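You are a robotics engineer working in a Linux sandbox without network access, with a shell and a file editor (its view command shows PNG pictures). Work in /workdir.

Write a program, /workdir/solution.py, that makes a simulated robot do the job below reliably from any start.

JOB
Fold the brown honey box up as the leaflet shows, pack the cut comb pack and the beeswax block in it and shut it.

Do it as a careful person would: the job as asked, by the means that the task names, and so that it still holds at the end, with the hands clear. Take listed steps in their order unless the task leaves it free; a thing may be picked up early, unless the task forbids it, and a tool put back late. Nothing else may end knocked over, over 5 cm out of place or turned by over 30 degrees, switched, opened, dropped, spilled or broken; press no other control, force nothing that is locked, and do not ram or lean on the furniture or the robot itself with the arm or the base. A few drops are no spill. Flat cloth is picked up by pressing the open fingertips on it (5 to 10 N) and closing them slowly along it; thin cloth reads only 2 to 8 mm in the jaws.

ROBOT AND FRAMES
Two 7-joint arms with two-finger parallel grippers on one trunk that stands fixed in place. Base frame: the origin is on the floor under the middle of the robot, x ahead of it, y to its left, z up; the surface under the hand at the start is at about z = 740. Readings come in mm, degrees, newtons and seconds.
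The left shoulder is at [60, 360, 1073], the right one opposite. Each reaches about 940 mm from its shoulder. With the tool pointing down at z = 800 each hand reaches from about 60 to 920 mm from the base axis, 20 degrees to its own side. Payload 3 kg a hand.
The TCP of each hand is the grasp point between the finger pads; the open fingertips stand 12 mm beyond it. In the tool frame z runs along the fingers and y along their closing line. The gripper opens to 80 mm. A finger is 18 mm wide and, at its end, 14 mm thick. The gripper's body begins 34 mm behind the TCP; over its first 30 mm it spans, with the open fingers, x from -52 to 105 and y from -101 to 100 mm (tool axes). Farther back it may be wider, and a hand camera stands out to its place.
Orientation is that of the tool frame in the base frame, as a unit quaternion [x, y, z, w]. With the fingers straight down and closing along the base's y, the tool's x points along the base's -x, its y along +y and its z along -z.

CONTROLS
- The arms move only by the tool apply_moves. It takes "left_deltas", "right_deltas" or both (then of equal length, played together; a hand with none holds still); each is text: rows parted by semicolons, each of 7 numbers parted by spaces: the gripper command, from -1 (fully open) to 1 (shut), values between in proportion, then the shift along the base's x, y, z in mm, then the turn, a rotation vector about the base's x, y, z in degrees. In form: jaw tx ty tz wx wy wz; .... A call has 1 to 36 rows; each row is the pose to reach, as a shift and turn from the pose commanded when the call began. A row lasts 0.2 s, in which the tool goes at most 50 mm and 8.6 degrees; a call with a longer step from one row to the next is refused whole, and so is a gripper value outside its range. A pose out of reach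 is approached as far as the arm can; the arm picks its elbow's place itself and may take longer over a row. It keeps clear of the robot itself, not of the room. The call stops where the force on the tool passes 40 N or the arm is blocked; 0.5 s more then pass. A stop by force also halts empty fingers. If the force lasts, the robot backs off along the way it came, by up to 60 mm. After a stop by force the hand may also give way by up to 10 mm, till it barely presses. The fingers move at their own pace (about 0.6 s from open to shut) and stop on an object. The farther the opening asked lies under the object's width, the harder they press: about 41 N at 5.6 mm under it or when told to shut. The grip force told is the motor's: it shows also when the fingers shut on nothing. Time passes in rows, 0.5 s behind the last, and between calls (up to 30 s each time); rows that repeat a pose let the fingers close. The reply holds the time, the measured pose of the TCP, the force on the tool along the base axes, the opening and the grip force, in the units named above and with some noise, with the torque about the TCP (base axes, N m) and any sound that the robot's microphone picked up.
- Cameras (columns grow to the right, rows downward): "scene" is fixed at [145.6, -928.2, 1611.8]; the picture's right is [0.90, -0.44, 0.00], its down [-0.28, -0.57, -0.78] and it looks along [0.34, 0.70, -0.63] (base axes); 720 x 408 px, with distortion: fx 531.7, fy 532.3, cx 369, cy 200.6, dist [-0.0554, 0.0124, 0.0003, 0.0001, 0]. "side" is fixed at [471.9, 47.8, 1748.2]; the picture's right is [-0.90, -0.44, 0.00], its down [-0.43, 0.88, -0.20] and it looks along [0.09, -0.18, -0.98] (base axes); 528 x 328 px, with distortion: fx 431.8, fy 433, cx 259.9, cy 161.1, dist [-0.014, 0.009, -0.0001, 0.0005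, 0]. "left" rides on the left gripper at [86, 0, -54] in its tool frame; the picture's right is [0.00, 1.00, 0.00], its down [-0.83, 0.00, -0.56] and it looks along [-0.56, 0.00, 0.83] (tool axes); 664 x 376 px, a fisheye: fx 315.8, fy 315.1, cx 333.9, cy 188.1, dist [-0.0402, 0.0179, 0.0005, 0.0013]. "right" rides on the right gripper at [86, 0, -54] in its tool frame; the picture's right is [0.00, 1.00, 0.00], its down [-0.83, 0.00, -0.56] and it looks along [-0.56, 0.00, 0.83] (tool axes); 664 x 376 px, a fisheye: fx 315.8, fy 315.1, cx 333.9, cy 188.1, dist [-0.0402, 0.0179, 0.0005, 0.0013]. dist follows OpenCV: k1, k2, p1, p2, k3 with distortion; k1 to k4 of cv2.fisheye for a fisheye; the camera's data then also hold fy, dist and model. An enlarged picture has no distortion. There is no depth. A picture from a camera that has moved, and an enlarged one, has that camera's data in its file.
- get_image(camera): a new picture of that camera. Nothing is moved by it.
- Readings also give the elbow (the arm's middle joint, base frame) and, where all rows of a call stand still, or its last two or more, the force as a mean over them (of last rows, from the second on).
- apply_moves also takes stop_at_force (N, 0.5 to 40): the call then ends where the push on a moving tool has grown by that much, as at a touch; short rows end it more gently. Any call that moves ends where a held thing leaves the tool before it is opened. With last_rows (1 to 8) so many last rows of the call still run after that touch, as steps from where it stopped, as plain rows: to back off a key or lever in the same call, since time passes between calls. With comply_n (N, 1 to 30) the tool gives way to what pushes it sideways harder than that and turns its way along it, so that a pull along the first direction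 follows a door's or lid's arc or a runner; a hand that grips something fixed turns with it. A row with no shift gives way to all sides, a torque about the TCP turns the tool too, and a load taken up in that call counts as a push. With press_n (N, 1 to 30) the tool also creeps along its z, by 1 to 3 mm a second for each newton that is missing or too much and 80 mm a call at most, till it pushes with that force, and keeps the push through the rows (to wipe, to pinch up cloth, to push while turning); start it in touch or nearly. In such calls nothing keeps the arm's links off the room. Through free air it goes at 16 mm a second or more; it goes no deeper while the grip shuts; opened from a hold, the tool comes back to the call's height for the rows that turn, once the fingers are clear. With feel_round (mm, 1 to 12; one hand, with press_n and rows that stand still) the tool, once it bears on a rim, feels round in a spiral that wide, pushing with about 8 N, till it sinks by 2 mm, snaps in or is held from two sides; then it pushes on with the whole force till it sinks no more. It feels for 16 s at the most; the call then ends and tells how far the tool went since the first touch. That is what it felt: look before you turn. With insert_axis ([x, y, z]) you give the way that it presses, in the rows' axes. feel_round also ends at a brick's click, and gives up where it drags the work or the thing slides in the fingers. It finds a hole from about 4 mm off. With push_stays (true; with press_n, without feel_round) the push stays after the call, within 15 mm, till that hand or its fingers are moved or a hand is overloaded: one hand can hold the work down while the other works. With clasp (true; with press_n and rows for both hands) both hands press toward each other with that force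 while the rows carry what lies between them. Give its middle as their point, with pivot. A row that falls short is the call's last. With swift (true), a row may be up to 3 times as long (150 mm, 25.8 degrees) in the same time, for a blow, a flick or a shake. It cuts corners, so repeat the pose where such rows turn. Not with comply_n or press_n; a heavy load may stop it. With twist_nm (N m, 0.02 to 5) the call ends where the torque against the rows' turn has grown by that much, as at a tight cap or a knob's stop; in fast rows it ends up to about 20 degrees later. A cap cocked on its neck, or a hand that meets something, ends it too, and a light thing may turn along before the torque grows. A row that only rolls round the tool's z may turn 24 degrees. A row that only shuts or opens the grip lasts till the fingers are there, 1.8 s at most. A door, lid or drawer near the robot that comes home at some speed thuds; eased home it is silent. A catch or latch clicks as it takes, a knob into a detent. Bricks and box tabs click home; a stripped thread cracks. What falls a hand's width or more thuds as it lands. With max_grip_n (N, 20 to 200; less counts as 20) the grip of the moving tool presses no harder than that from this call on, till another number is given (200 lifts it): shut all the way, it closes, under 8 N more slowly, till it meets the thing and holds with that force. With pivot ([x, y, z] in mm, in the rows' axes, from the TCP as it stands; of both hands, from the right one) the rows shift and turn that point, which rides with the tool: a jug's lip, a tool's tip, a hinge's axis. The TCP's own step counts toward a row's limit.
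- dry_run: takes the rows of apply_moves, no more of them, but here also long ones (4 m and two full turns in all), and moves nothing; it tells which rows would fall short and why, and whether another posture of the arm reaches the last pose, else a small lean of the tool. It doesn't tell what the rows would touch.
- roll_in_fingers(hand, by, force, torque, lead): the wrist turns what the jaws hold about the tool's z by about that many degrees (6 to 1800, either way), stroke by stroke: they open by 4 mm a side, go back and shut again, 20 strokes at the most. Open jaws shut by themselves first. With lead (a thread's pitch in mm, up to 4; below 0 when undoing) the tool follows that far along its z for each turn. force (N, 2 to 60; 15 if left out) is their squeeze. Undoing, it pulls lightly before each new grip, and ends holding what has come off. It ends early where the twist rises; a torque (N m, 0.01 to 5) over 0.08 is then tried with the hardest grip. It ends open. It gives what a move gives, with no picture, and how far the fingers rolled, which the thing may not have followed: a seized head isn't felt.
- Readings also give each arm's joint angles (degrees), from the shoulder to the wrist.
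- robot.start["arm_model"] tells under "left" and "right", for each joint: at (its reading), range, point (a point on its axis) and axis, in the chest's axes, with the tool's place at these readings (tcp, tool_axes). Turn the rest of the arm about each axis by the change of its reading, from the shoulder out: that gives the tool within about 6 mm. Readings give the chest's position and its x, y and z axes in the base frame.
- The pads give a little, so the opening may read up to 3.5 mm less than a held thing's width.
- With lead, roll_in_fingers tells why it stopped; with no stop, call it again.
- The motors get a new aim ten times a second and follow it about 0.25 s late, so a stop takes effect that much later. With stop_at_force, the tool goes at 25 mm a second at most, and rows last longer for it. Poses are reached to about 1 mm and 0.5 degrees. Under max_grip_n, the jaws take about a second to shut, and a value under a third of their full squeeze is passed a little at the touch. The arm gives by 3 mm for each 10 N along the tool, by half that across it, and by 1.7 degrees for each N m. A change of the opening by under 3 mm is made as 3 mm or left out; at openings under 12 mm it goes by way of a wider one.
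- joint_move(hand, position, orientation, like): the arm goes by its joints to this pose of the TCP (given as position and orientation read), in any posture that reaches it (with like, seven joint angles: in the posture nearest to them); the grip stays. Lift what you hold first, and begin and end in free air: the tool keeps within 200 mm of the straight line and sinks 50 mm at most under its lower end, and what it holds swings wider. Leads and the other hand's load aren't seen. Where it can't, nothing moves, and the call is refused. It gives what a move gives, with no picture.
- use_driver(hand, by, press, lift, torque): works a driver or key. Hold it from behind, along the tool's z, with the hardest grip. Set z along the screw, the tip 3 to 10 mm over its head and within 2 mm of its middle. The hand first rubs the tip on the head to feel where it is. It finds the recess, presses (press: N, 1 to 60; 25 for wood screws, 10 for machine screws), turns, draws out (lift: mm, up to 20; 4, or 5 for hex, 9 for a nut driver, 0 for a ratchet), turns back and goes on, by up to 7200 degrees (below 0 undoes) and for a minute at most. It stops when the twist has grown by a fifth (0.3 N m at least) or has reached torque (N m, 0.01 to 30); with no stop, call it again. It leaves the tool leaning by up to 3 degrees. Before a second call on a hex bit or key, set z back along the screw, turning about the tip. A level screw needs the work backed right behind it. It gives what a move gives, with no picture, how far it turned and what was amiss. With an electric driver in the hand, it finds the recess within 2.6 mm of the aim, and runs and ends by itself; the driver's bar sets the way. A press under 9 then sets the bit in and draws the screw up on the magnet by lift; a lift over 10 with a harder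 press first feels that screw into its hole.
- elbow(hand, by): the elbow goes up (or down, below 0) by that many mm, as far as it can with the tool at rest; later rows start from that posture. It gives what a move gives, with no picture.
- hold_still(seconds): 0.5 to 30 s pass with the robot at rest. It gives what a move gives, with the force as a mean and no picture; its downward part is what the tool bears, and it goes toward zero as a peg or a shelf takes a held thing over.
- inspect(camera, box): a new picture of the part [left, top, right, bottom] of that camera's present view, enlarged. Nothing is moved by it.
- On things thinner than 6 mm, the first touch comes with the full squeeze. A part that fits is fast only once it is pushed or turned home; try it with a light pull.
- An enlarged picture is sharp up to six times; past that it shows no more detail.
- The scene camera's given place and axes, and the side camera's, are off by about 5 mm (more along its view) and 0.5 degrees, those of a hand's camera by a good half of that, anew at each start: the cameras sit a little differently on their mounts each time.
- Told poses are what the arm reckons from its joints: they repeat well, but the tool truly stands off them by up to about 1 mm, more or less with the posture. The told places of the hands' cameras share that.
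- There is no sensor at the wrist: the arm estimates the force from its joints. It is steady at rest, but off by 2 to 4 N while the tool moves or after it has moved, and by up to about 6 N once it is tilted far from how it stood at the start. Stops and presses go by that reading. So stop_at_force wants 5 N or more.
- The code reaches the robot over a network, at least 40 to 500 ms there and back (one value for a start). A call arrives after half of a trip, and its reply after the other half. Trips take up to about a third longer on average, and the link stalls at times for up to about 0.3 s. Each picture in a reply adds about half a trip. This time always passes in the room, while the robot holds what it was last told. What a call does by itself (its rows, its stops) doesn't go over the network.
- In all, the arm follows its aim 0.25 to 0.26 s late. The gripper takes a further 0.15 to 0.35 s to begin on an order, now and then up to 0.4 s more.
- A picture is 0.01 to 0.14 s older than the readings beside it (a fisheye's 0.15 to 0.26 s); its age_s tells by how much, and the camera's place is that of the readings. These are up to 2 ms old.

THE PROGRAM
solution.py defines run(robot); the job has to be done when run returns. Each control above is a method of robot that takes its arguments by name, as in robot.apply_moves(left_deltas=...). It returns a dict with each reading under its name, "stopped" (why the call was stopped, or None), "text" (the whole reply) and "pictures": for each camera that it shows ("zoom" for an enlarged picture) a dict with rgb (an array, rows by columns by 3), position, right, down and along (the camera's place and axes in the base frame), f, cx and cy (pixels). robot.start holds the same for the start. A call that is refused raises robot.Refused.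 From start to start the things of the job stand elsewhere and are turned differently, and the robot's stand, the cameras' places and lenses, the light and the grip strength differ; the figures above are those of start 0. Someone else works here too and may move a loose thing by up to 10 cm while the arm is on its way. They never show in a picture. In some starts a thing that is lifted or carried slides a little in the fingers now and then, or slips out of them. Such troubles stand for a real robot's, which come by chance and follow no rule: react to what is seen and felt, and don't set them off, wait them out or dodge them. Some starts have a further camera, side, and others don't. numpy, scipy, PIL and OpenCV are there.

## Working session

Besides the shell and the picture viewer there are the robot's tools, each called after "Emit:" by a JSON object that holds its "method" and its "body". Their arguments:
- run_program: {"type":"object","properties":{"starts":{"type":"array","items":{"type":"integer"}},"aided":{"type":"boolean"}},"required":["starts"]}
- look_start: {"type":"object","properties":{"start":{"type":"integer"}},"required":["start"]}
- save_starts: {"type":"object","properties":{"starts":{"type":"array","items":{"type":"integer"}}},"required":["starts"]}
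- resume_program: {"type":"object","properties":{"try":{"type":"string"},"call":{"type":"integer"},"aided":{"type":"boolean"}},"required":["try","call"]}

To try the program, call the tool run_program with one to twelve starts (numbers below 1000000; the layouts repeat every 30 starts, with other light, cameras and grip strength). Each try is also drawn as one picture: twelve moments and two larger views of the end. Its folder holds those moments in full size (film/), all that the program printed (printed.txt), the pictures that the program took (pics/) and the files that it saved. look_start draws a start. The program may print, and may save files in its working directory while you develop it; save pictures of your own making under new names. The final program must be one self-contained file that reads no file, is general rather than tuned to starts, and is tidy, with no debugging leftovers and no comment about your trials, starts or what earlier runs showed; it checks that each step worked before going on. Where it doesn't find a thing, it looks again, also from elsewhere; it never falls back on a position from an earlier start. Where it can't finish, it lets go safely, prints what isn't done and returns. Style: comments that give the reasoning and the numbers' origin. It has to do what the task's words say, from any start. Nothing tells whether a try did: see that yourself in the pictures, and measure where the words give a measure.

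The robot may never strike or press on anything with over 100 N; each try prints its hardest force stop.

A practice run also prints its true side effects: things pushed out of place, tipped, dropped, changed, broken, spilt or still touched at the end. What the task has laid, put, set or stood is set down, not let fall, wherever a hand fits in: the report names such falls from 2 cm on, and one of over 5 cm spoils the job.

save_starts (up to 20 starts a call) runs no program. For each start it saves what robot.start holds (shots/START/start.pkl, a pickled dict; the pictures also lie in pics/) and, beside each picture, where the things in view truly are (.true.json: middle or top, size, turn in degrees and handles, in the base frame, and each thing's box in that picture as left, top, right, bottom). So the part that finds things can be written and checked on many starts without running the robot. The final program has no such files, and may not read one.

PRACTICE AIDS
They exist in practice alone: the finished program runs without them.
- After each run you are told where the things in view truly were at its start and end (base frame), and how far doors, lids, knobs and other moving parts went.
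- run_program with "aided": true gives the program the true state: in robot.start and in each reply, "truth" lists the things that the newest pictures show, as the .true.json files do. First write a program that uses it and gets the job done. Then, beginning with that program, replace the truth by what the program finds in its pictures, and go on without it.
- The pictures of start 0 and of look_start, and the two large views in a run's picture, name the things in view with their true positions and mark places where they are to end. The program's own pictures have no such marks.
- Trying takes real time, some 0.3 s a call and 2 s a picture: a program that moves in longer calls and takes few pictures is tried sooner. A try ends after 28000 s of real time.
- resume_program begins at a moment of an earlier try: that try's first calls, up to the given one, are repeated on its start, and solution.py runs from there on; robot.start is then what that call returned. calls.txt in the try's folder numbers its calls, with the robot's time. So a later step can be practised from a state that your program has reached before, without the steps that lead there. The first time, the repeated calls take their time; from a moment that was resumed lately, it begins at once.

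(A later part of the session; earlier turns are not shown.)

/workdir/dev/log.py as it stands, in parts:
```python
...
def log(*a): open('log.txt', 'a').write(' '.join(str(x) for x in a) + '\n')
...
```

```bash
cd /workdir && cat > tools/lg.sh <<'E'
#!/bin/bash
# usage: lg.sh run first last  -> compact log
awk -v a=${2:-0} -v b=${3:-9999} '{ if ($1 ~ /^[0-9]+$/) n=$1; if (n>=a && n<=b) print }' runs/$1/log.txt | grep -v 'get_image *$' | sed -E 's/ +/ /g; s/ 74[12] y/ y/; s/ t0 / /; s/stopped in //; s/the force on the tool passed its limit//; s/\(the reading.*//' | cut -c1-${4:-200}
E
chmod +x tools/lg.sh; tools/lg.sh 046_start13 58 140
```

```text
 58 101.3 bring_blank:826 box 464 21 y-168.9 L(-0.4 -437.3 230.3)(-78.9 -421.9 230.3) g80.0 f0.0 F(-0 -0 -1) 
 59 104.5 view:476 box 464 21 y-168.9 R(35.1 -0.1 109.8)(115.1 -0.0 110.0) g80.0 f0.0 F(-2 -0 0) 
 SEE 465.1 21.4 y-169.0 err(-1.2 -0.2 -0.1) rs=-4/0 ag 1.00 True
 61 106.5 bite:727 box 464 21 y-168.9 R(55.3 -0.2 7.0)(122.3 -0.1 5.6) g67.0 f0.0 F(-2 0 1) 
 62 108.4 bite:728 box 465 21 y-169.2 R(55.8 0.0 3.2)(122.5 0.4 1.2) g66.7 f0.0 F(0 1 8) 
 63 109.7 bite:730 box 467 22 y-168.9 R(63.8 0.0 3.2)(118.2 -0.0 1.8) g54.4 f6.8 F(0 0 9) rs=1 
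 64 111.3 bite:733 box 467 22 y-168.9 R(63.8 -0.0 2.9)(118.0 -0.2 1.1) g54.2 f6.3 F(6 4 29) rs=0 
 65 117.1 bite:735 box 468 22 y-169.2 R(65.0 0.1 2.9)(118.8 0.2 0.9) g53.8 f18.4 F(5 4 29) 
 66 120.2 stroke:756 box 468 22 y-169.2 R(64.3 -0.1 6.1)(112.6 -0.1 22.6) g51.0 f15.8 F(7 7 27) rs=30 
 67 121.3 stroke:757 box 468 22 y-169.2 hold_still 
 68 124.0 stroke:761 box 469 22 y-169.2 R(67.2 1.1 20.4)(124.6 1.2 25.7) g57.7 f0.1 F(-1 0 -0) rs=11 
 69 125.3 stroke:763 box 469 22 y-169.2 R(38.3 0.6 109.9)(118.0 0.7 110.1) g79.7 f0.1 F(-0 -0 -0) 
 SEE 469.5 22.7 y-169.3 err(-0.6 -0.6 -0.0) rs=27/11 ag 0.94 True
 71 127.3 bite:727 box 469 22 y-169.2 R(42.3 -0.1 6.1)(119.0 -0.0 5.5) g76.7 f0.0 F(-1 0 0) rs=10 
 72 129.2 bite:728 box 470 22 y-169.2 R(42.4 -0.8 3.3)(118.8 -0.8 1.9) g76.4 f0.0 F(2 2 8) 
 73 130.3 bite:730 box 476 23 y-169.2 R(55.7 -0.9 3.2)(118.7 -0.9 2.4) g63.0 f0.0 F(1 2 8) rs=12 
 74 131.4 bite:730 box 477 24 y-169.5 R(58.3 0.0 3.3)(117.7 0.1 2.3) g59.4 f1.1 F(2 2 8) 
 75 132.7 bite:730 box 479 24 y-169.7 R(62.8 0.0 3.4)(118.1 0.2 2.6) g55.3 f0.0 F(2 0 9) rs=13 
 76 134.3 bite:733 box 479 24 y-169.7 R(62.3 -0.3 2.8)(117.5 -0.0 1.2) g55.2 f0.2 F(8 5 28) rs=11 
 77 140.0 bite:735 box 480 25 y-169.7 R(62.9 -0.0 3.1)(117.7 0.3 1.2) g54.8 f18.5 F(6 4 28) 
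 78 141.7 stroke:756 box 486 26 y-169.7 R(73.9 -0.6 4.0)(118.2 -0.2 7.2) g44.4 f0.1 F(-0 1 3) rs=13 STOP row 5 (right hand):  at 40 N 
 79 145.3 withdraw:553 box 490 26 y-170.3 R(68.9 -0.9 72.7)(121.0 0.0 76.9) g52.3 f0.1 F(-1 1 1) 
 80 146.4 withdraw:555 box 490 26 y-170.3 R(69.2 -0.6 152.5)(121.3 0.4 156.7) g52.3 f0.1 F(-1 -1 1) 
 81 148.9 withdraw:556 box 490 26 y-170.3 L(57.2 -318.1 229.7)(-21.6 -304.6 229.7) g80.0 f0.0 F(-0 -1 -1) R(103.5 343.4 228.4)(155.1 334.6 229.0) g52.3 f0.1 F(-1 0 0) 
 82 151.6 view:476 box 490 26 y-170.3 R(58.0 -0.1 108.8)(138.0 1.3 109.4) g80.0 f0.1 F(-2 1 1) 
 SEE 490.5 27.0 y-170.3 err(-0.7 -0.9 -0.0) rs=21/13 ag 0.97 True
 84 153.6 bite:727 box 490 26 y-170.3 R(41.3 -1.9 6.4)(121.3 -1.8 6.4) g80.0 f0.0 F(-1 -2 2) 
 85 155.5 bite:728 box 490 27 y-170.0 R(41.1 -0.9 3.3)(120.7 -1.3 2.3) g79.6 f0.0 F(3 2 10) 
 86 157.2 bite:730 box 495 27 y-170.5 R(53.7 -1.3 3.3)(118.0 -1.2 2.5) g64.3 f0.0 F(2 0 10) fw=1 
 87 158.5 bite:730 box 496 27 y-170.7 R(56.5 -1.3 3.3)(117.5 -0.9 2.5) g61.0 f2.7 F(2 0 11) rs=14 
 88 160.2 bite:733 box 497 27 y-171.1 R(57.1 -1.2 2.9)(118.1 -0.6 1.3) g61.0 f2.4 F(8 4 28) rs=12 
 89 165.9 bite:735 box 498 28 y-171.1 R(57.6 -1.2 3.2)(118.2 -0.9 1.6) g60.6 f19.2 F(7 3 28) 
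 90 167.4 stroke:756 box 503 28 y-170.7 R(67.8 -2.1 4.2)(117.9 -1.8 7.4) g50.2 f0.1 F(0 1 2) fw=0 rs=13 STOP row 5 (right hand):  at 40 N 
 91 171.1 withdraw:553 box 507 29 y-171.4 R(63.8 -2.0 72.5)(121.7 -0.9 77.0) g58.1 f0.1 F(-1 -0 1) 
 92 172.2 withdraw:555 box 507 29 y-171.4 R(63.7 -1.3 152.2)(121.6 -0.3 156.7) g58.1 f0.2 F(-1 1 -0) 
 93 174.7 withdraw:556 box 507 29 y-171.4 L(80.6 -316.6 229.8)(1.5 -304.7 229.8) g80.0 f0.0 F(-0 -1 -1) R(111.8 345.9 228.3)(169.3 337.5 228.9) g58.1 f0.1 F(-2 -1 0) 
 94 177.7 view:476 box 507 29 y-171.4 R(53.3 -0.7 108.7)(133.2 1.2 109.9) g80.0 f0.1 F(-0 1 1) 
 SEE 507.2 29.0 y-171.6 err(-0.2 0.0 -0.1) rs=24/13 ag 0.96 True
 96 179.7 bite:727 box 507 29 y-171.4 R(41.6 -0.6 5.5)(121.6 -0.6 6.1) g80.0 f0.1 F(-1 0 1) 
 97 181.6 bite:728 box 508 29 y-171.8 R(41.8 -1.1 3.1)(121.5 -0.7 2.5) g79.7 f0.1 F(3 2 10) 
 98 182.9 bite:730 box 519 29 y-172.2 R(59.0 -1.9 3.6)(123.6 -1.4 2.4) g64.6 f0.1 F(-1 -1 2) fw=1 lbe=1 STOP row 1 (right hand):  at 40 N 
 99 186.4 withdraw:553 box 520 29 y-172.5 R(57.8 -1.9 73.2)(131.5 -0.9 72.2) g73.7 f0.0 F(-1 -1 -0) 
100 187.5 withdraw:555 box 520 29 y-172.5 R(57.2 -0.9 154.1)(130.9 0.1 152.9) g73.7 f0.1 F(-1 -1 0) 
101 190.0 withdraw:556 box 520 29 y-172.5 L(99.5 -316.7 229.8)(20.2 -306.2 229.8) g80.0 f0.1 F(0 -0 -2) R(110.7 346.9 229.0)(183.8 337.7 229.6) g73.7 f0.0 F(-2 -2 -0) 
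102 192.8 view:476 box 520 29 y-172.5 R(50.1 -1.7 109.6)(129.8 -0.0 110.0) g79.7 f0.1 F(-1 1 -1) 
 SEE 520.8 29.0 y-172.6 err(-0.7 0.1 -0.1) rs=25/13 ag 0.95 True
104 194.8 bite:727 box 520 29 y-172.5 R(41.4 -0.2 6.5)(121.1 -0.1 6.1) g79.7 f0.0 F(-1 -0 1) 
105 196.7 bite:728 box 520 29 y-172.2 R(40.9 -0.4 3.3)(120.3 -0.8 2.3) g79.4 f0.1 F(1 1 8) 
106 198.0 bite:730 box 526 29 y-172.5 R(54.5 -1.3 3.3)(117.9 -1.4 2.7) g63.4 f0.1 F(-0 2 9) fw=0 
107 199.4 bite:730 box 528 29 y-172.9 R(59.0 -1.3 3.2)(118.4 -1.0 3.0) g59.4 f0.2 F(-1 2 9) 
108 200.8 bite:730 box 529 29 y-172.9 R(62.4 -1.1 3.3)(117.7 -0.9 2.7) g55.3 f0.1 F(1 1 8) 
109 202.5 bite:733 box 530 29 y-173.2 R(63.1 -0.9 3.1)(118.3 -0.4 1.5) g55.3 f0.0 F(8 5 27) rs=12 
110 208.2 bite:735 box 530 30 y-172.9 R(62.5 -0.8 3.0)(117.3 -0.4 1.4) g54.8 f18.8 F(6 4 27) rs=11 
111 211.8 stroke:756 box 539 32 y-173.2 R(73.4 -0.5 7.5)(109.3 0.2 24.4) g39.7 f0.0 F(5 -0 20) rs=12 
112 215.5 stroke:757 box 539 32 y-172.9 hold_still 
113 219.0 stroke:761 box 541 31 y-172.5 R(75.0 -0.4 20.4)(133.9 -0.5 23.4) g58.9 f0.1 F(-2 1 0) lbe=0 
114 220.3 stroke:763 box 541 31 y-172.5 R(50.0 -0.1 109.2)(129.9 -0.4 110.2) g79.9 f0.1 F(-0 -1 -0) 
 SEE 541.4 31.5 y-172.8 err(-0.5 -0.5 -0.2) rs=24/12 ag 0.97 True
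116 222.4 bite:727 box 541 31 y-172.5 R(41.9 -0.1 6.1)(121.8 -0.4 5.9) g79.9 f0.2 F(0 1 0) 
117 224.2 bite:728 box 542 31 y-172.9 R(42.4 -0.9 3.5)(122.1 -0.6 2.5) g79.7 f0.0 F(0 2 5) 
118 225.5 bite:730 box 546 32 y-172.9 R(53.9 -0.7 3.2)(117.7 -0.6 2.8) g63.8 f0.6 F(3 1 6) rs=13 
119 226.9 bite:730 box 548 32 y-173.5 R(58.3 -0.3 3.1)(118.2 0.4 2.3) g59.9 f0.2 F(2 0 5) 
120 228.3 bite:730 box 549 32 y-173.6 R(61.5 -0.3 3.4)(117.6 0.5 2.8) g56.2 f1.1 F(3 0 6) 
121 230.0 bite:733 box 550 32 y-173.9 R(62.3 0.1 3.0)(118.4 1.1 1.6) g56.2 f0.8 F(9 5 24) rs=12 
122 235.7 bite:735 box 550 32 y-173.9 R(61.6 -0.4 3.2)(117.3 0.5 1.6) g55.7 f19.2 F(8 4 24) 
123 237.5 stroke:756 box 558 34 y-175.7 R(74.2 2.8 4.8)(118.9 5.2 9.6) g45.0 f0.1 F(-0 -0 3) rs=13 STOP row 6 (right hand):  at 40 N 
124 241.4 withdraw:553 box 561 35 y-176.5 R(65.7 3.6 73.2)(118.5 7.2 79.3) g53.2 f0.0 F(0 -1 -0) 
125 242.5 withdraw:555 box 561 35 y-176.5 R(66.3 4.2 153.5)(119.0 7.8 159.6) g53.2 f0.1 F(-1 -1 -0) 
126 245.3 withdraw:556 box 561 35 y-176.5 L(162.6 -305.0 230.1)(82.7 -300.1 230.1) g80.0 f0.0 F(0 1 -0) R(137.1 357.0 229.3)(190.2 353.9 229.7) g53.2 f0.0 F(-1 -0 1) 
127 248.4 view:476 box 561 35 y-176.5 R(56.9 4.4 108.8)(136.7 9.6 109.6) g80.0 f0.1 F(-1 0 0) 
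 SEE 561.9 34.8 y-176.8 err(-0.8 0.3 -0.3) rs=23/13 ag 0.97 True
129 252.4 withdraw:553 box 561 35 y-176.5 R(56.7 4.4 178.1)(136.5 9.6 179.9) g80.0 f0.0 F(-1 -0 1) 
130 253.5 withdraw:555 box 561 35 y-176.5 R(56.7 4.7 258.3)(136.6 9.6 259.9) g80.0 f0.0 F(-1 0 -1) 
131 256.0 withdraw:556 box 561 35 y-176.5 L(162.4 -305.4 230.0)(82.5 -300.6 230.0) g80.0 f0.1 F(-1 -0 -0) R(123.7 357.6 229.0)(203.6 353.0 230.2) g80.0 f0.0 F(-0 -2 1) 
132 261.5 view:476 box 561 35 y-176.5 R(39.1 -13.6 203.9)(-40.9 -12.8 204.4) g80.0 f0.1 F(-1 -0 0) 
 SEE 562.2 34.7 y-176.6 err(-1.2 0.4 -0.1) rs=12/13 ag 1.00 True
134 264.1 view:476 box 561 35 y-176.5 R(46.3 -34.2 187.4)(-17.6 13.7 183.5) g80.0 f0.1 F(-1 0 -1) right hand out of reach, approached as far as the arm can: row 6 (row 6: joint 7 at its end (1 is at t
135 265.0 withdraw:556 box 561 35 y-176.5 L(162.6 -305.4 230.1)(82.7 -300.5 230.1) g80.0 f0.0 F(0 1 1) R(46.2 -34.3 187.6)(-17.6 13.8 183.5) g80.0 f0.1 F(-1 0 -1) right hand out of reach, approached a
136 265.9 withdraw:556 box 561 35 y-176.5 L(162.6 -305.4 230.1)(82.7 -300.5 230.1) g80.0 f0.0 F(0 1 0) R(46.2 -34.3 187.4)(-17.6 13.8 183.5) g80.0 f0.0 F(-1 0 -1) right hand out of reach, approached a
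```

```bash
cd /workdir && tools/lg.sh 046_start16 18 140
```

```text
 18 30.9 survey:506 box 535 7 y106.0 R(-419.0 198.4 229.8)(-396.7 275.3 229.6) g80.0 f0.0 F(-0 0 -0) 
 SEE 535.1 5.8 y105.6 err(-1.2 0.2 -0.4) ag 0.93 0.93 {'left': array([ 2.4, -2.3, 3.3, 0.2, -0.1, -0. ]), 'right': array([-1. , -2.4, -6. , -0.3, 0.1, 0. ])} near far 370 878
 19 33.5 overview:481 box 535 7 y105.5 L(302.5 -6.0 299.9)(281.4 -83.2 300.1) g80.0 f0.0 F(2 -1 -0) R(-297.2 77.7 300.1)(-275.8 154.7 300.0) g80.0 f0.1 F(1 -0 0) 
 FIND wax block (array([ 522., -171.]), -7) err [ 0. -2.] 1.6
 22 35.7 bring:622 box 535 7 y105.5 L(469.0 30.7 228.8)(447.4 -46.3 229.0) g80.0 f0.2 F(1 -0 0) 
 23 39.7 view:476 box 535 7 y105.5 R(-205.3 75.6 29.0)(-131.6 44.5 29.0) g80.0 f0.0 F(-0 1 1) 
 FIND wax block (array([ 521., -171.]), 170) err [-1. -2.] -1.0
 25 40.8 grasp:607 box 535 7 y105.5 R(-203.6 78.2 24.5)(-131.4 43.8 24.7) g80.0 f0.1 F(1 -1 -0) 
 26 43.0 grasp:608 box 535 7 y105.5 R(-204.1 78.2 8.8)(-131.9 43.8 9.0) g80.0 f0.1 F(1 0 1) 
 27 45.0 grasp:609 box 535 7 y105.5 R(-189.5 71.2 9.0)(-146.5 50.7 9.0) g47.6 f18.7 F(1 0 1) 
 28 48.0 carry:616 box 535 7 y105.5 R(-280.7 17.3 20.6)(-266.0 36.2 20.6) g24.0 f0.1 F(1 1 3) STOP row 12 (right hand): the held thing left the tool; the commanded pose is now th
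 29 51.6 withdraw:553 box 535 7 y105.5 R(-282.7 14.0 91.1)(-263.1 39.3 91.1) g32.0 f0.1 F(1 0 -1) 
 30 52.5 withdraw:555 box 535 7 y105.5 R(-283.1 14.3 170.6)(-263.5 39.6 170.6) g32.0 f0.0 F(-1 -1 -1) 
 31 54.2 withdraw:556 box 535 7 y105.5 L(352.9 62.7 229.2)(331.4 -14.4 229.4) g80.0 f0.1 F(2 -0 -1) R(-298.0 186.0 229.5)(-289.5 216.8 229.5) g32.0 f0.2 F(1 1 1) 
 32 55.6 overview:481 box 535 7 y105.5 L(302.1 -6.1 299.8)(280.8 -83.2 299.5) g80.0 f0.1 F(1 -1 -0) R(-296.9 77.2 300.0)(-275.7 154.1 300.2) g79.8 f0.0 F(2 -0 -0) 
 FIND wax block (array([ 565.2, -239.2]), 45) err [ 0.2 -3.2] -1.0
 35 57.9 bring:622 box 535 7 y105.5 L(468.8 31.4 229.4)(447.2 -45.7 229.8) g80.0 f0.0 F(0 0 -1) 
 36 60.5 view:476 box 535 7 y105.5 R(-279.5 16.9 29.1)(-210.0 56.2 29.1) g79.8 f0.0 F(-1 1 3) 
 FIND wax block (array([ 565.2, -238. ]), 47) err [ 0.2 -2. ] 1.0
 38 61.7 grasp:607 box 535 7 y105.5 R(-278.2 15.5 25.6)(-210.1 57.1 25.4) g79.8 f0.1 F(-0 -0 1) 
 39 63.9 grasp:608 box 535 7 y105.5 R(-278.3 15.9 9.3)(-210.1 57.3 9.1) g79.8 f0.0 F(2 0 1) 
 40 65.9 grasp:609 box 535 7 y105.5 R(-264.6 24.3 9.2)(-223.9 49.0 9.2) g47.6 f18.4 F(2 0 1) 
 41 68.9 carry:616 box 535 7 y105.5 R(-416.1 23.6 14.2)(-403.2 69.4 14.2) g47.6 f18.0 F(1 1 0) 
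 42 70.3 bring:628 box 535 7 y105.5 R(-415.9 23.3 9.2)(-403.0 69.0 9.2) g47.6 f18.2 F(1 -0 1) 
 43 71.5 bring:629 box 535 7 y105.5 R(-420.3 7.8 9.2)(-398.6 84.3 9.4) g79.6 f0.1 F(1 -1 1) 
 44 73.1 view:476 box 535 7 y106.0 R(-419.9 11.8 129.6)(-397.5 88.2 129.8) g79.6 f0.1 F(1 -0 0) 
 FIND wax block (array([ 600.4, -401. ]), 89) err [ 0.4 -2. ] 0.2
 46 75.5 overview:481 box 535 7 y105.5 L(301.7 -6.3 299.9)(280.6 -83.5 300.1) g80.0 f0.0 F(1 -1 -1) R(-296.9 78.2 300.5)(-275.5 154.9 300.3) g79.6 f0.1 F(3 2 -0) 
 FIND comb pack (array([580., 220.]), 147) err [1. 0.] -1.2
 49 77.9 bring:622 box 535 7 y106.0 R(-417.7 198.6 230.1)(-396.0 275.2 229.9) g79.6 f0.0 F(3 -2 2) 
 50 80.9 view:476 box 535 7 y105.5 L(166.4 -70.1 31.6)(219.1 -130.2 31.8) g80.0 f0.1 F(1 -0 -0) 
 FIND comb pack (array([578.6, 220. ]), 147) err [-0.4 0. ] -1.0
 52 82.2 grasp:607 box 535 7 y105.5 L(167.6 -69.0 27.4)(220.2 -129.2 27.6) g80.0 f0.1 F(1 -0 -0) 
 53 84.8 grasp:608 box 535 7 y105.5 L(167.4 -69.2 9.1)(220.0 -129.5 9.1) g80.0 f0.1 F(2 -1 -0) 
 54 86.5 grasp:609 box 535 7 y105.5 L(175.3 -78.5 9.1)(212.1 -120.2 9.1) g55.6 f19.8 F(2 -0 -0) 
 55 88.6 carry:616 box 535 7 y105.5 L(162.9 58.2 13.6)(199.5 16.5 13.6) g55.4 f20.0 F(0 -1 -1) 
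 56 90.0 bring:628 box 535 7 y105.5 L(163.5 58.2 9.1)(200.2 16.7 9.3) g55.4 f20.1 F(1 0 0) 
 57 91.0 bring:629 box 535 7 y105.5 L(155.3 67.5 9.1)(208.2 7.5 9.3) g80.0 f0.0 F(1 0 -0) 
 58 93.4 view:476 box 535 7 y105.5 L(154.4 67.9 129.8)(207.3 7.9 130.0) g80.0 f0.2 F(1 0 -1) 
 FIND comb pack (array([452.4, 170. ]), 147) err [ 1.4 -2. ] -1.0
 60 96.9 bring:622 box 535 7 y106.0 L(466.8 26.5 229.6)(445.0 -50.5 229.8) g80.0 f0.0 F(2 -1 -0) 
 61 101.5 view:476 box 535 7 y105.5 R(205.7 6.2 32.6)(153.2 66.1 32.8) g79.6 f0.1 F(0 -2 0) 
 FIND comb pack (array([452. , 171.4]), 148) err [ 1. -0.6] 0.0
 63 102.7 grasp:607 box 535 7 y105.5 R(207.7 6.4 27.2)(154.0 65.3 27.4) g79.6 f0.0 F(0 -3 -0) 
 64 105.3 grasp:608 box 535 7 y105.5 R(207.7 7.1 9.0)(154.1 66.0 9.2) g79.6 f0.1 F(0 2 1) 
 65 106.9 grasp:609 box 535 7 y105.5 R(199.6 15.9 9.1)(162.2 57.0 9.3) g55.6 f18.8 F(0 2 1) 
 66 111.9 carry:616 box 535 7 y105.5 R(-382.1 144.9 14.5)(-367.3 198.5 14.7) g55.6 f19.0 F(-0 -1 1) 
 67 113.3 bring:628 box 535 7 y105.5 R(-382.5 144.7 9.6)(-367.8 198.1 9.8) g55.4 f18.1 F(0 -1 0) 
 68 114.5 bring:629 box 535 7 y105.5 R(-385.8 132.8 9.5)(-364.5 209.9 9.9) g80.0 f0.1 F(0 -1 1) 
 69 116.1 view:476 box 535 7 y105.5 R(-384.5 133.0 129.8)(-363.2 210.1 130.0) g80.0 f0.1 F(2 -2 0) 
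 FIND comb pack (array([ 471.4, -402.2]), 90) err [ 1.4 -2.2] 0.0
 71 118.2 bring_blank:826 box 535 7 y105.5 L(467.4 30.4 229.5)(446.2 -46.8 229.9) g80.0 f0.0 F(2 -1 -0) 
 72 121.0 view:476 box 535 7 y105.5 R(-117.4 0.1 110.1)(-37.4 -0.2 109.9) g80.0 f0.0 F(0 -2 1) 
 SEE 534.4 5.1 y105.7 err(-1.6 1.1 0.2) ag 1.00 True
 74 122.7 bite:727 box 535 7 y105.5 R(-125.0 0.4 5.2)(-58.0 0.6 6.8) g67.0 f0.1 F(1 0 0) 
 75 124.5 bite:728 box 535 7 y105.5 R(-124.5 -0.1 0.8)(-57.8 0.3 2.7) g66.8 f0.1 F(0 2 6) 
 76 125.5 bite:730 box 534 8 y105.8 R(-118.8 0.2 1.3)(-64.9 0.2 2.7) g54.0 f3.2 F(-0 -1 4) ls=1 
 77 127.1 bite:733 box 535 8 y105.8 R(-118.7 0.6 0.4)(-64.5 0.8 2.4) g54.2 f2.9 F(-1 6 21) ls=0 
 78 132.7 bite:735 box 535 8 y105.8 R(-118.5 0.5 0.5)(-64.7 0.6 2.5) g53.8 f11.8 F(-1 6 22) 
 79 136.0 stroke:756 box 535 9 y105.8 R(-113.8 0.5 22.4)(-65.4 0.6 5.7) g51.2 f10.9 F(-5 7 22) ls=31 
 80 137.1 stroke:757 box 535 9 y105.8 hold_still 
 81 139.7 stroke:761 box 534 9 y105.8 R(-124.7 0.8 26.4)(-67.4 0.6 20.7) g57.6 f0.1 F(-0 0 -0) ls=11 
 82 140.9 stroke:763 box 534 9 y105.8 R(-116.9 0.6 110.3)(-37.3 0.8 109.9) g79.6 f0.0 F(1 1 -2) 
 SEE 532.9 6.7 y105.8 err(-1.9 1.7 -0.1) ls=11/11 ag 1.00 True
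 84 142.8 bite:727 box 534 9 y105.8 R(-123.9 2.1 6.9)(-44.3 2.2 7.5) g79.6 f0.2 F(-0 1 1) 
 85 144.6 bite:728 box 534 9 y105.8 R(-123.6 1.6 1.7)(-44.0 1.9 2.7) g79.6 f0.0 F(-0 3 6) 
 86 145.8 bite:730 box 534 10 y106.2 R(-119.1 2.1 1.9)(-51.9 1.7 2.9) g67.2 f2.3 F(-1 1 6) ls=12 
 87 147.0 bite:730 box 533 12 y106.2 R(-119.0 2.0 2.1)(-56.8 1.5 2.9) g62.2 f0.1 F(-1 -0 6) 
 88 148.2 bite:730 box 533 13 y106.2 R(-118.4 2.0 1.9)(-59.8 1.6 2.9) g58.6 f0.9 F(-0 1 7) ls=13 
 89 149.8 bite:733 box 533 13 y106.2 R(-118.4 1.8 0.7)(-59.8 1.5 2.4) g58.6 f0.6 F(-3 6 25) ls=11 
 90 155.5 bite:735 box 533 14 y106.5 R(-118.4 1.8 1.1)(-60.4 1.3 2.5) g58.0 f12.9 F(-2 6 24) ls=12 
 91 160.1 stroke:756 box 534 14 y106.2 R(-98.6 2.0 33.0)(-59.1 1.4 9.4) g46.0 f8.5 F(-5 2 23) ls=66 
 92 163.7 stroke:757 box 534 14 y106.2 hold_still 
 93 166.8 stroke:761 box 532 15 y106.2 R(-121.3 2.4 34.6)(-61.7 2.1 22.6) g60.8 f0.1 F(0 -0 1) ls=28 
 94 168.1 stroke:763 box 532 15 y106.2 R(-117.1 2.1 110.1)(-37.3 1.6 110.1) g79.8 f0.0 F(1 -3 -1) 
 SEE 530.7 12.4 y106.0 err(-2.1 2.0 -0.2) ls=31/28 ag 1.00 True
 96 169.8 bite:727 box 532 15 y106.2 R(-120.2 2.4 6.4)(-44.4 2.0 7.0) g75.8 f0.1 F(1 -1 1) 
 97 171.6 bite:728 box 532 15 y106.2 R(-119.9 2.3 1.9)(-44.3 2.0 2.9) g75.6 f0.0 F(-1 2 3) 
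 98 172.8 bite:730 box 533 13 y106.2 R(-109.7 2.0 1.6)(-47.8 1.9 2.8) g62.0 f1.0 F(1 -1 4) ls=31 
 99 173.8 bite:730 box 533 13 y106.2 R(-107.7 1.8 1.8)(-49.5 1.8 2.8) g58.2 f0.6 F(1 -0 5) ls=33 
100 175.4 bite:730 box 534 11 y105.8 R(-104.4 1.6 2.0)(-49.8 1.5 2.8) g54.6 f1.3 F(3 0 4) ls=36 
101 177.0 bite:733 box 534 11 y105.8 R(-103.8 1.4 1.0)(-49.8 1.5 2.4) g54.0 f0.1 F(-1 6 21) 
102 178.0 bite:735 box 535 11 y106.2 R(-99.0 2.4 1.1)(-50.2 2.6 2.5) g48.8 f1.7 F(2 4 22) ls=40 
103 181.9 stroke:756 box 535 10 y105.8 R(-83.5 1.7 20.8)(-50.2 1.7 7.1) g36.0 f0.8 F(2 -0 15) ls=92 
104 185.5 stroke:757 box 535 10 y105.8 hold_still 
105 186.6 stroke:761 box 535 12 y106.2 R(-91.1 2.3 23.7)(-50.0 2.0 7.4) g44.2 f0.0 F(-1 1 7) ls=80 STOP row 3 (right hand):  at 40 N 
106 191.0 withdraw:553 box 530 27 y106.9 R(-84.2 2.8 88.7)(-35.9 2.3 69.1) g52.2 f0.0 F(2 0 0) ls=51 
107 192.0 withdraw:555 box 530 27 y106.9 R(-83.8 3.3 169.0)(-35.4 2.7 149.4) g52.2 f0.0 F(1 1 -1) 
108 194.9 withdraw:556 box 530 27 y106.9 L(333.3 55.4 230.4)(310.6 -21.3 230.0) g80.0 f0.2 F(2 -0 -1) R(-316.1 183.8 228.6)(-301.0 233.8 228.2) g52.2 f0.1 F(-1 1 -0) 
109 197.8 view:476 box 530 27 y106.9 R(-129.1 5.3 109.0)(-49.1 4.7 108.2) g80.0 f0.0 F(0 -2 -0) 
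 SEE 528.6 25.9 y107.2 err(-0.7 1.6 0.4) ls=52/51 ag 0.87 True
111 199.6 clamp_side:790 box 530 27 y106.9 R(-118.3 0.6 8.1)(-38.3 1.1 7.2) g80.0 f0.0 F(2 -0 0) 
112 201.0 clamp_side:791 box 530 27 y107.0 R(-117.8 0.9 3.9)(-37.8 1.3 3.1) g80.0 f0.0 F(2 1 2) 
113 204.4 clamp_side:792 box 530 25 y107.3 R(-77.9 0.7 3.2)(-75.1 0.7 3.2) g2.8 f25.2 F(1 -0 4) ls=90 
114 208.4 act:821 box 559 -39 y32.3 R(-77.8 0.7 3.3)(-75.0 0.7 3.3) g2.8 f25.0 F(1 1 2) 
115 210.2 act:822 box 564 -35 y33.1 R(-122.4 2.0 3.5)(-42.8 0.8 3.1) g79.6 f0.0 F(-1 1 1) ls=51 
116 211.8 view:476 box 564 -35 y33.1 R(-123.0 1.8 153.0)(-43.2 0.5 152.6) g79.8 f0.0 F(-1 2 0) 
 SEE 564.0 -35.1 y33.3 err(-0.1 -0.1 0.2) ls=52/51 ag 0.96 True
118 215.3 view:476 box 564 -35 y33.1 R(-89.0 41.0 134.4)(-71.0 -36.8 133.6) g79.8 f0.1 F(-0 1 2) right hand out of reach, approached as far as the arm can: row 11 (row 11: joint 7 at its end (1 is at 
119 218.7 withdraw:553 box 564 -35 y33.1 R(-88.3 39.5 203.8)(-70.3 -38.2 203.0) g79.8 f0.0 F(0 -1 2) 
120 219.7 withdraw:555 box 564 -35 y33.1 R(-88.9 39.5 284.4)(-70.9 -38.3 283.8) g79.8 f0.1 F(1 1 0) 
121 220.5 withdraw:556 box 564 -35 y33.1 L(44.9 405.8 230.1)(112.2 362.5 229.7) g80.0 f0.1 F(0 2 -1) R(-91.8 35.2 282.9)(-77.0 -43.2 282.3) g79.8 f0.1 F(1 1 1) right hand out of reach, approached as f
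122 221.3 withdraw:556 box 564 -35 y33.1 L(44.5 405.9 230.2)(111.8 362.6 229.8) g80.0 f0.0 F(0 2 -1) R(-92.8 34.2 282.9)(-78.6 -44.3 282.3) g79.8 f0.0 F(1 0 -0) right hand out of reach, approached as 
```

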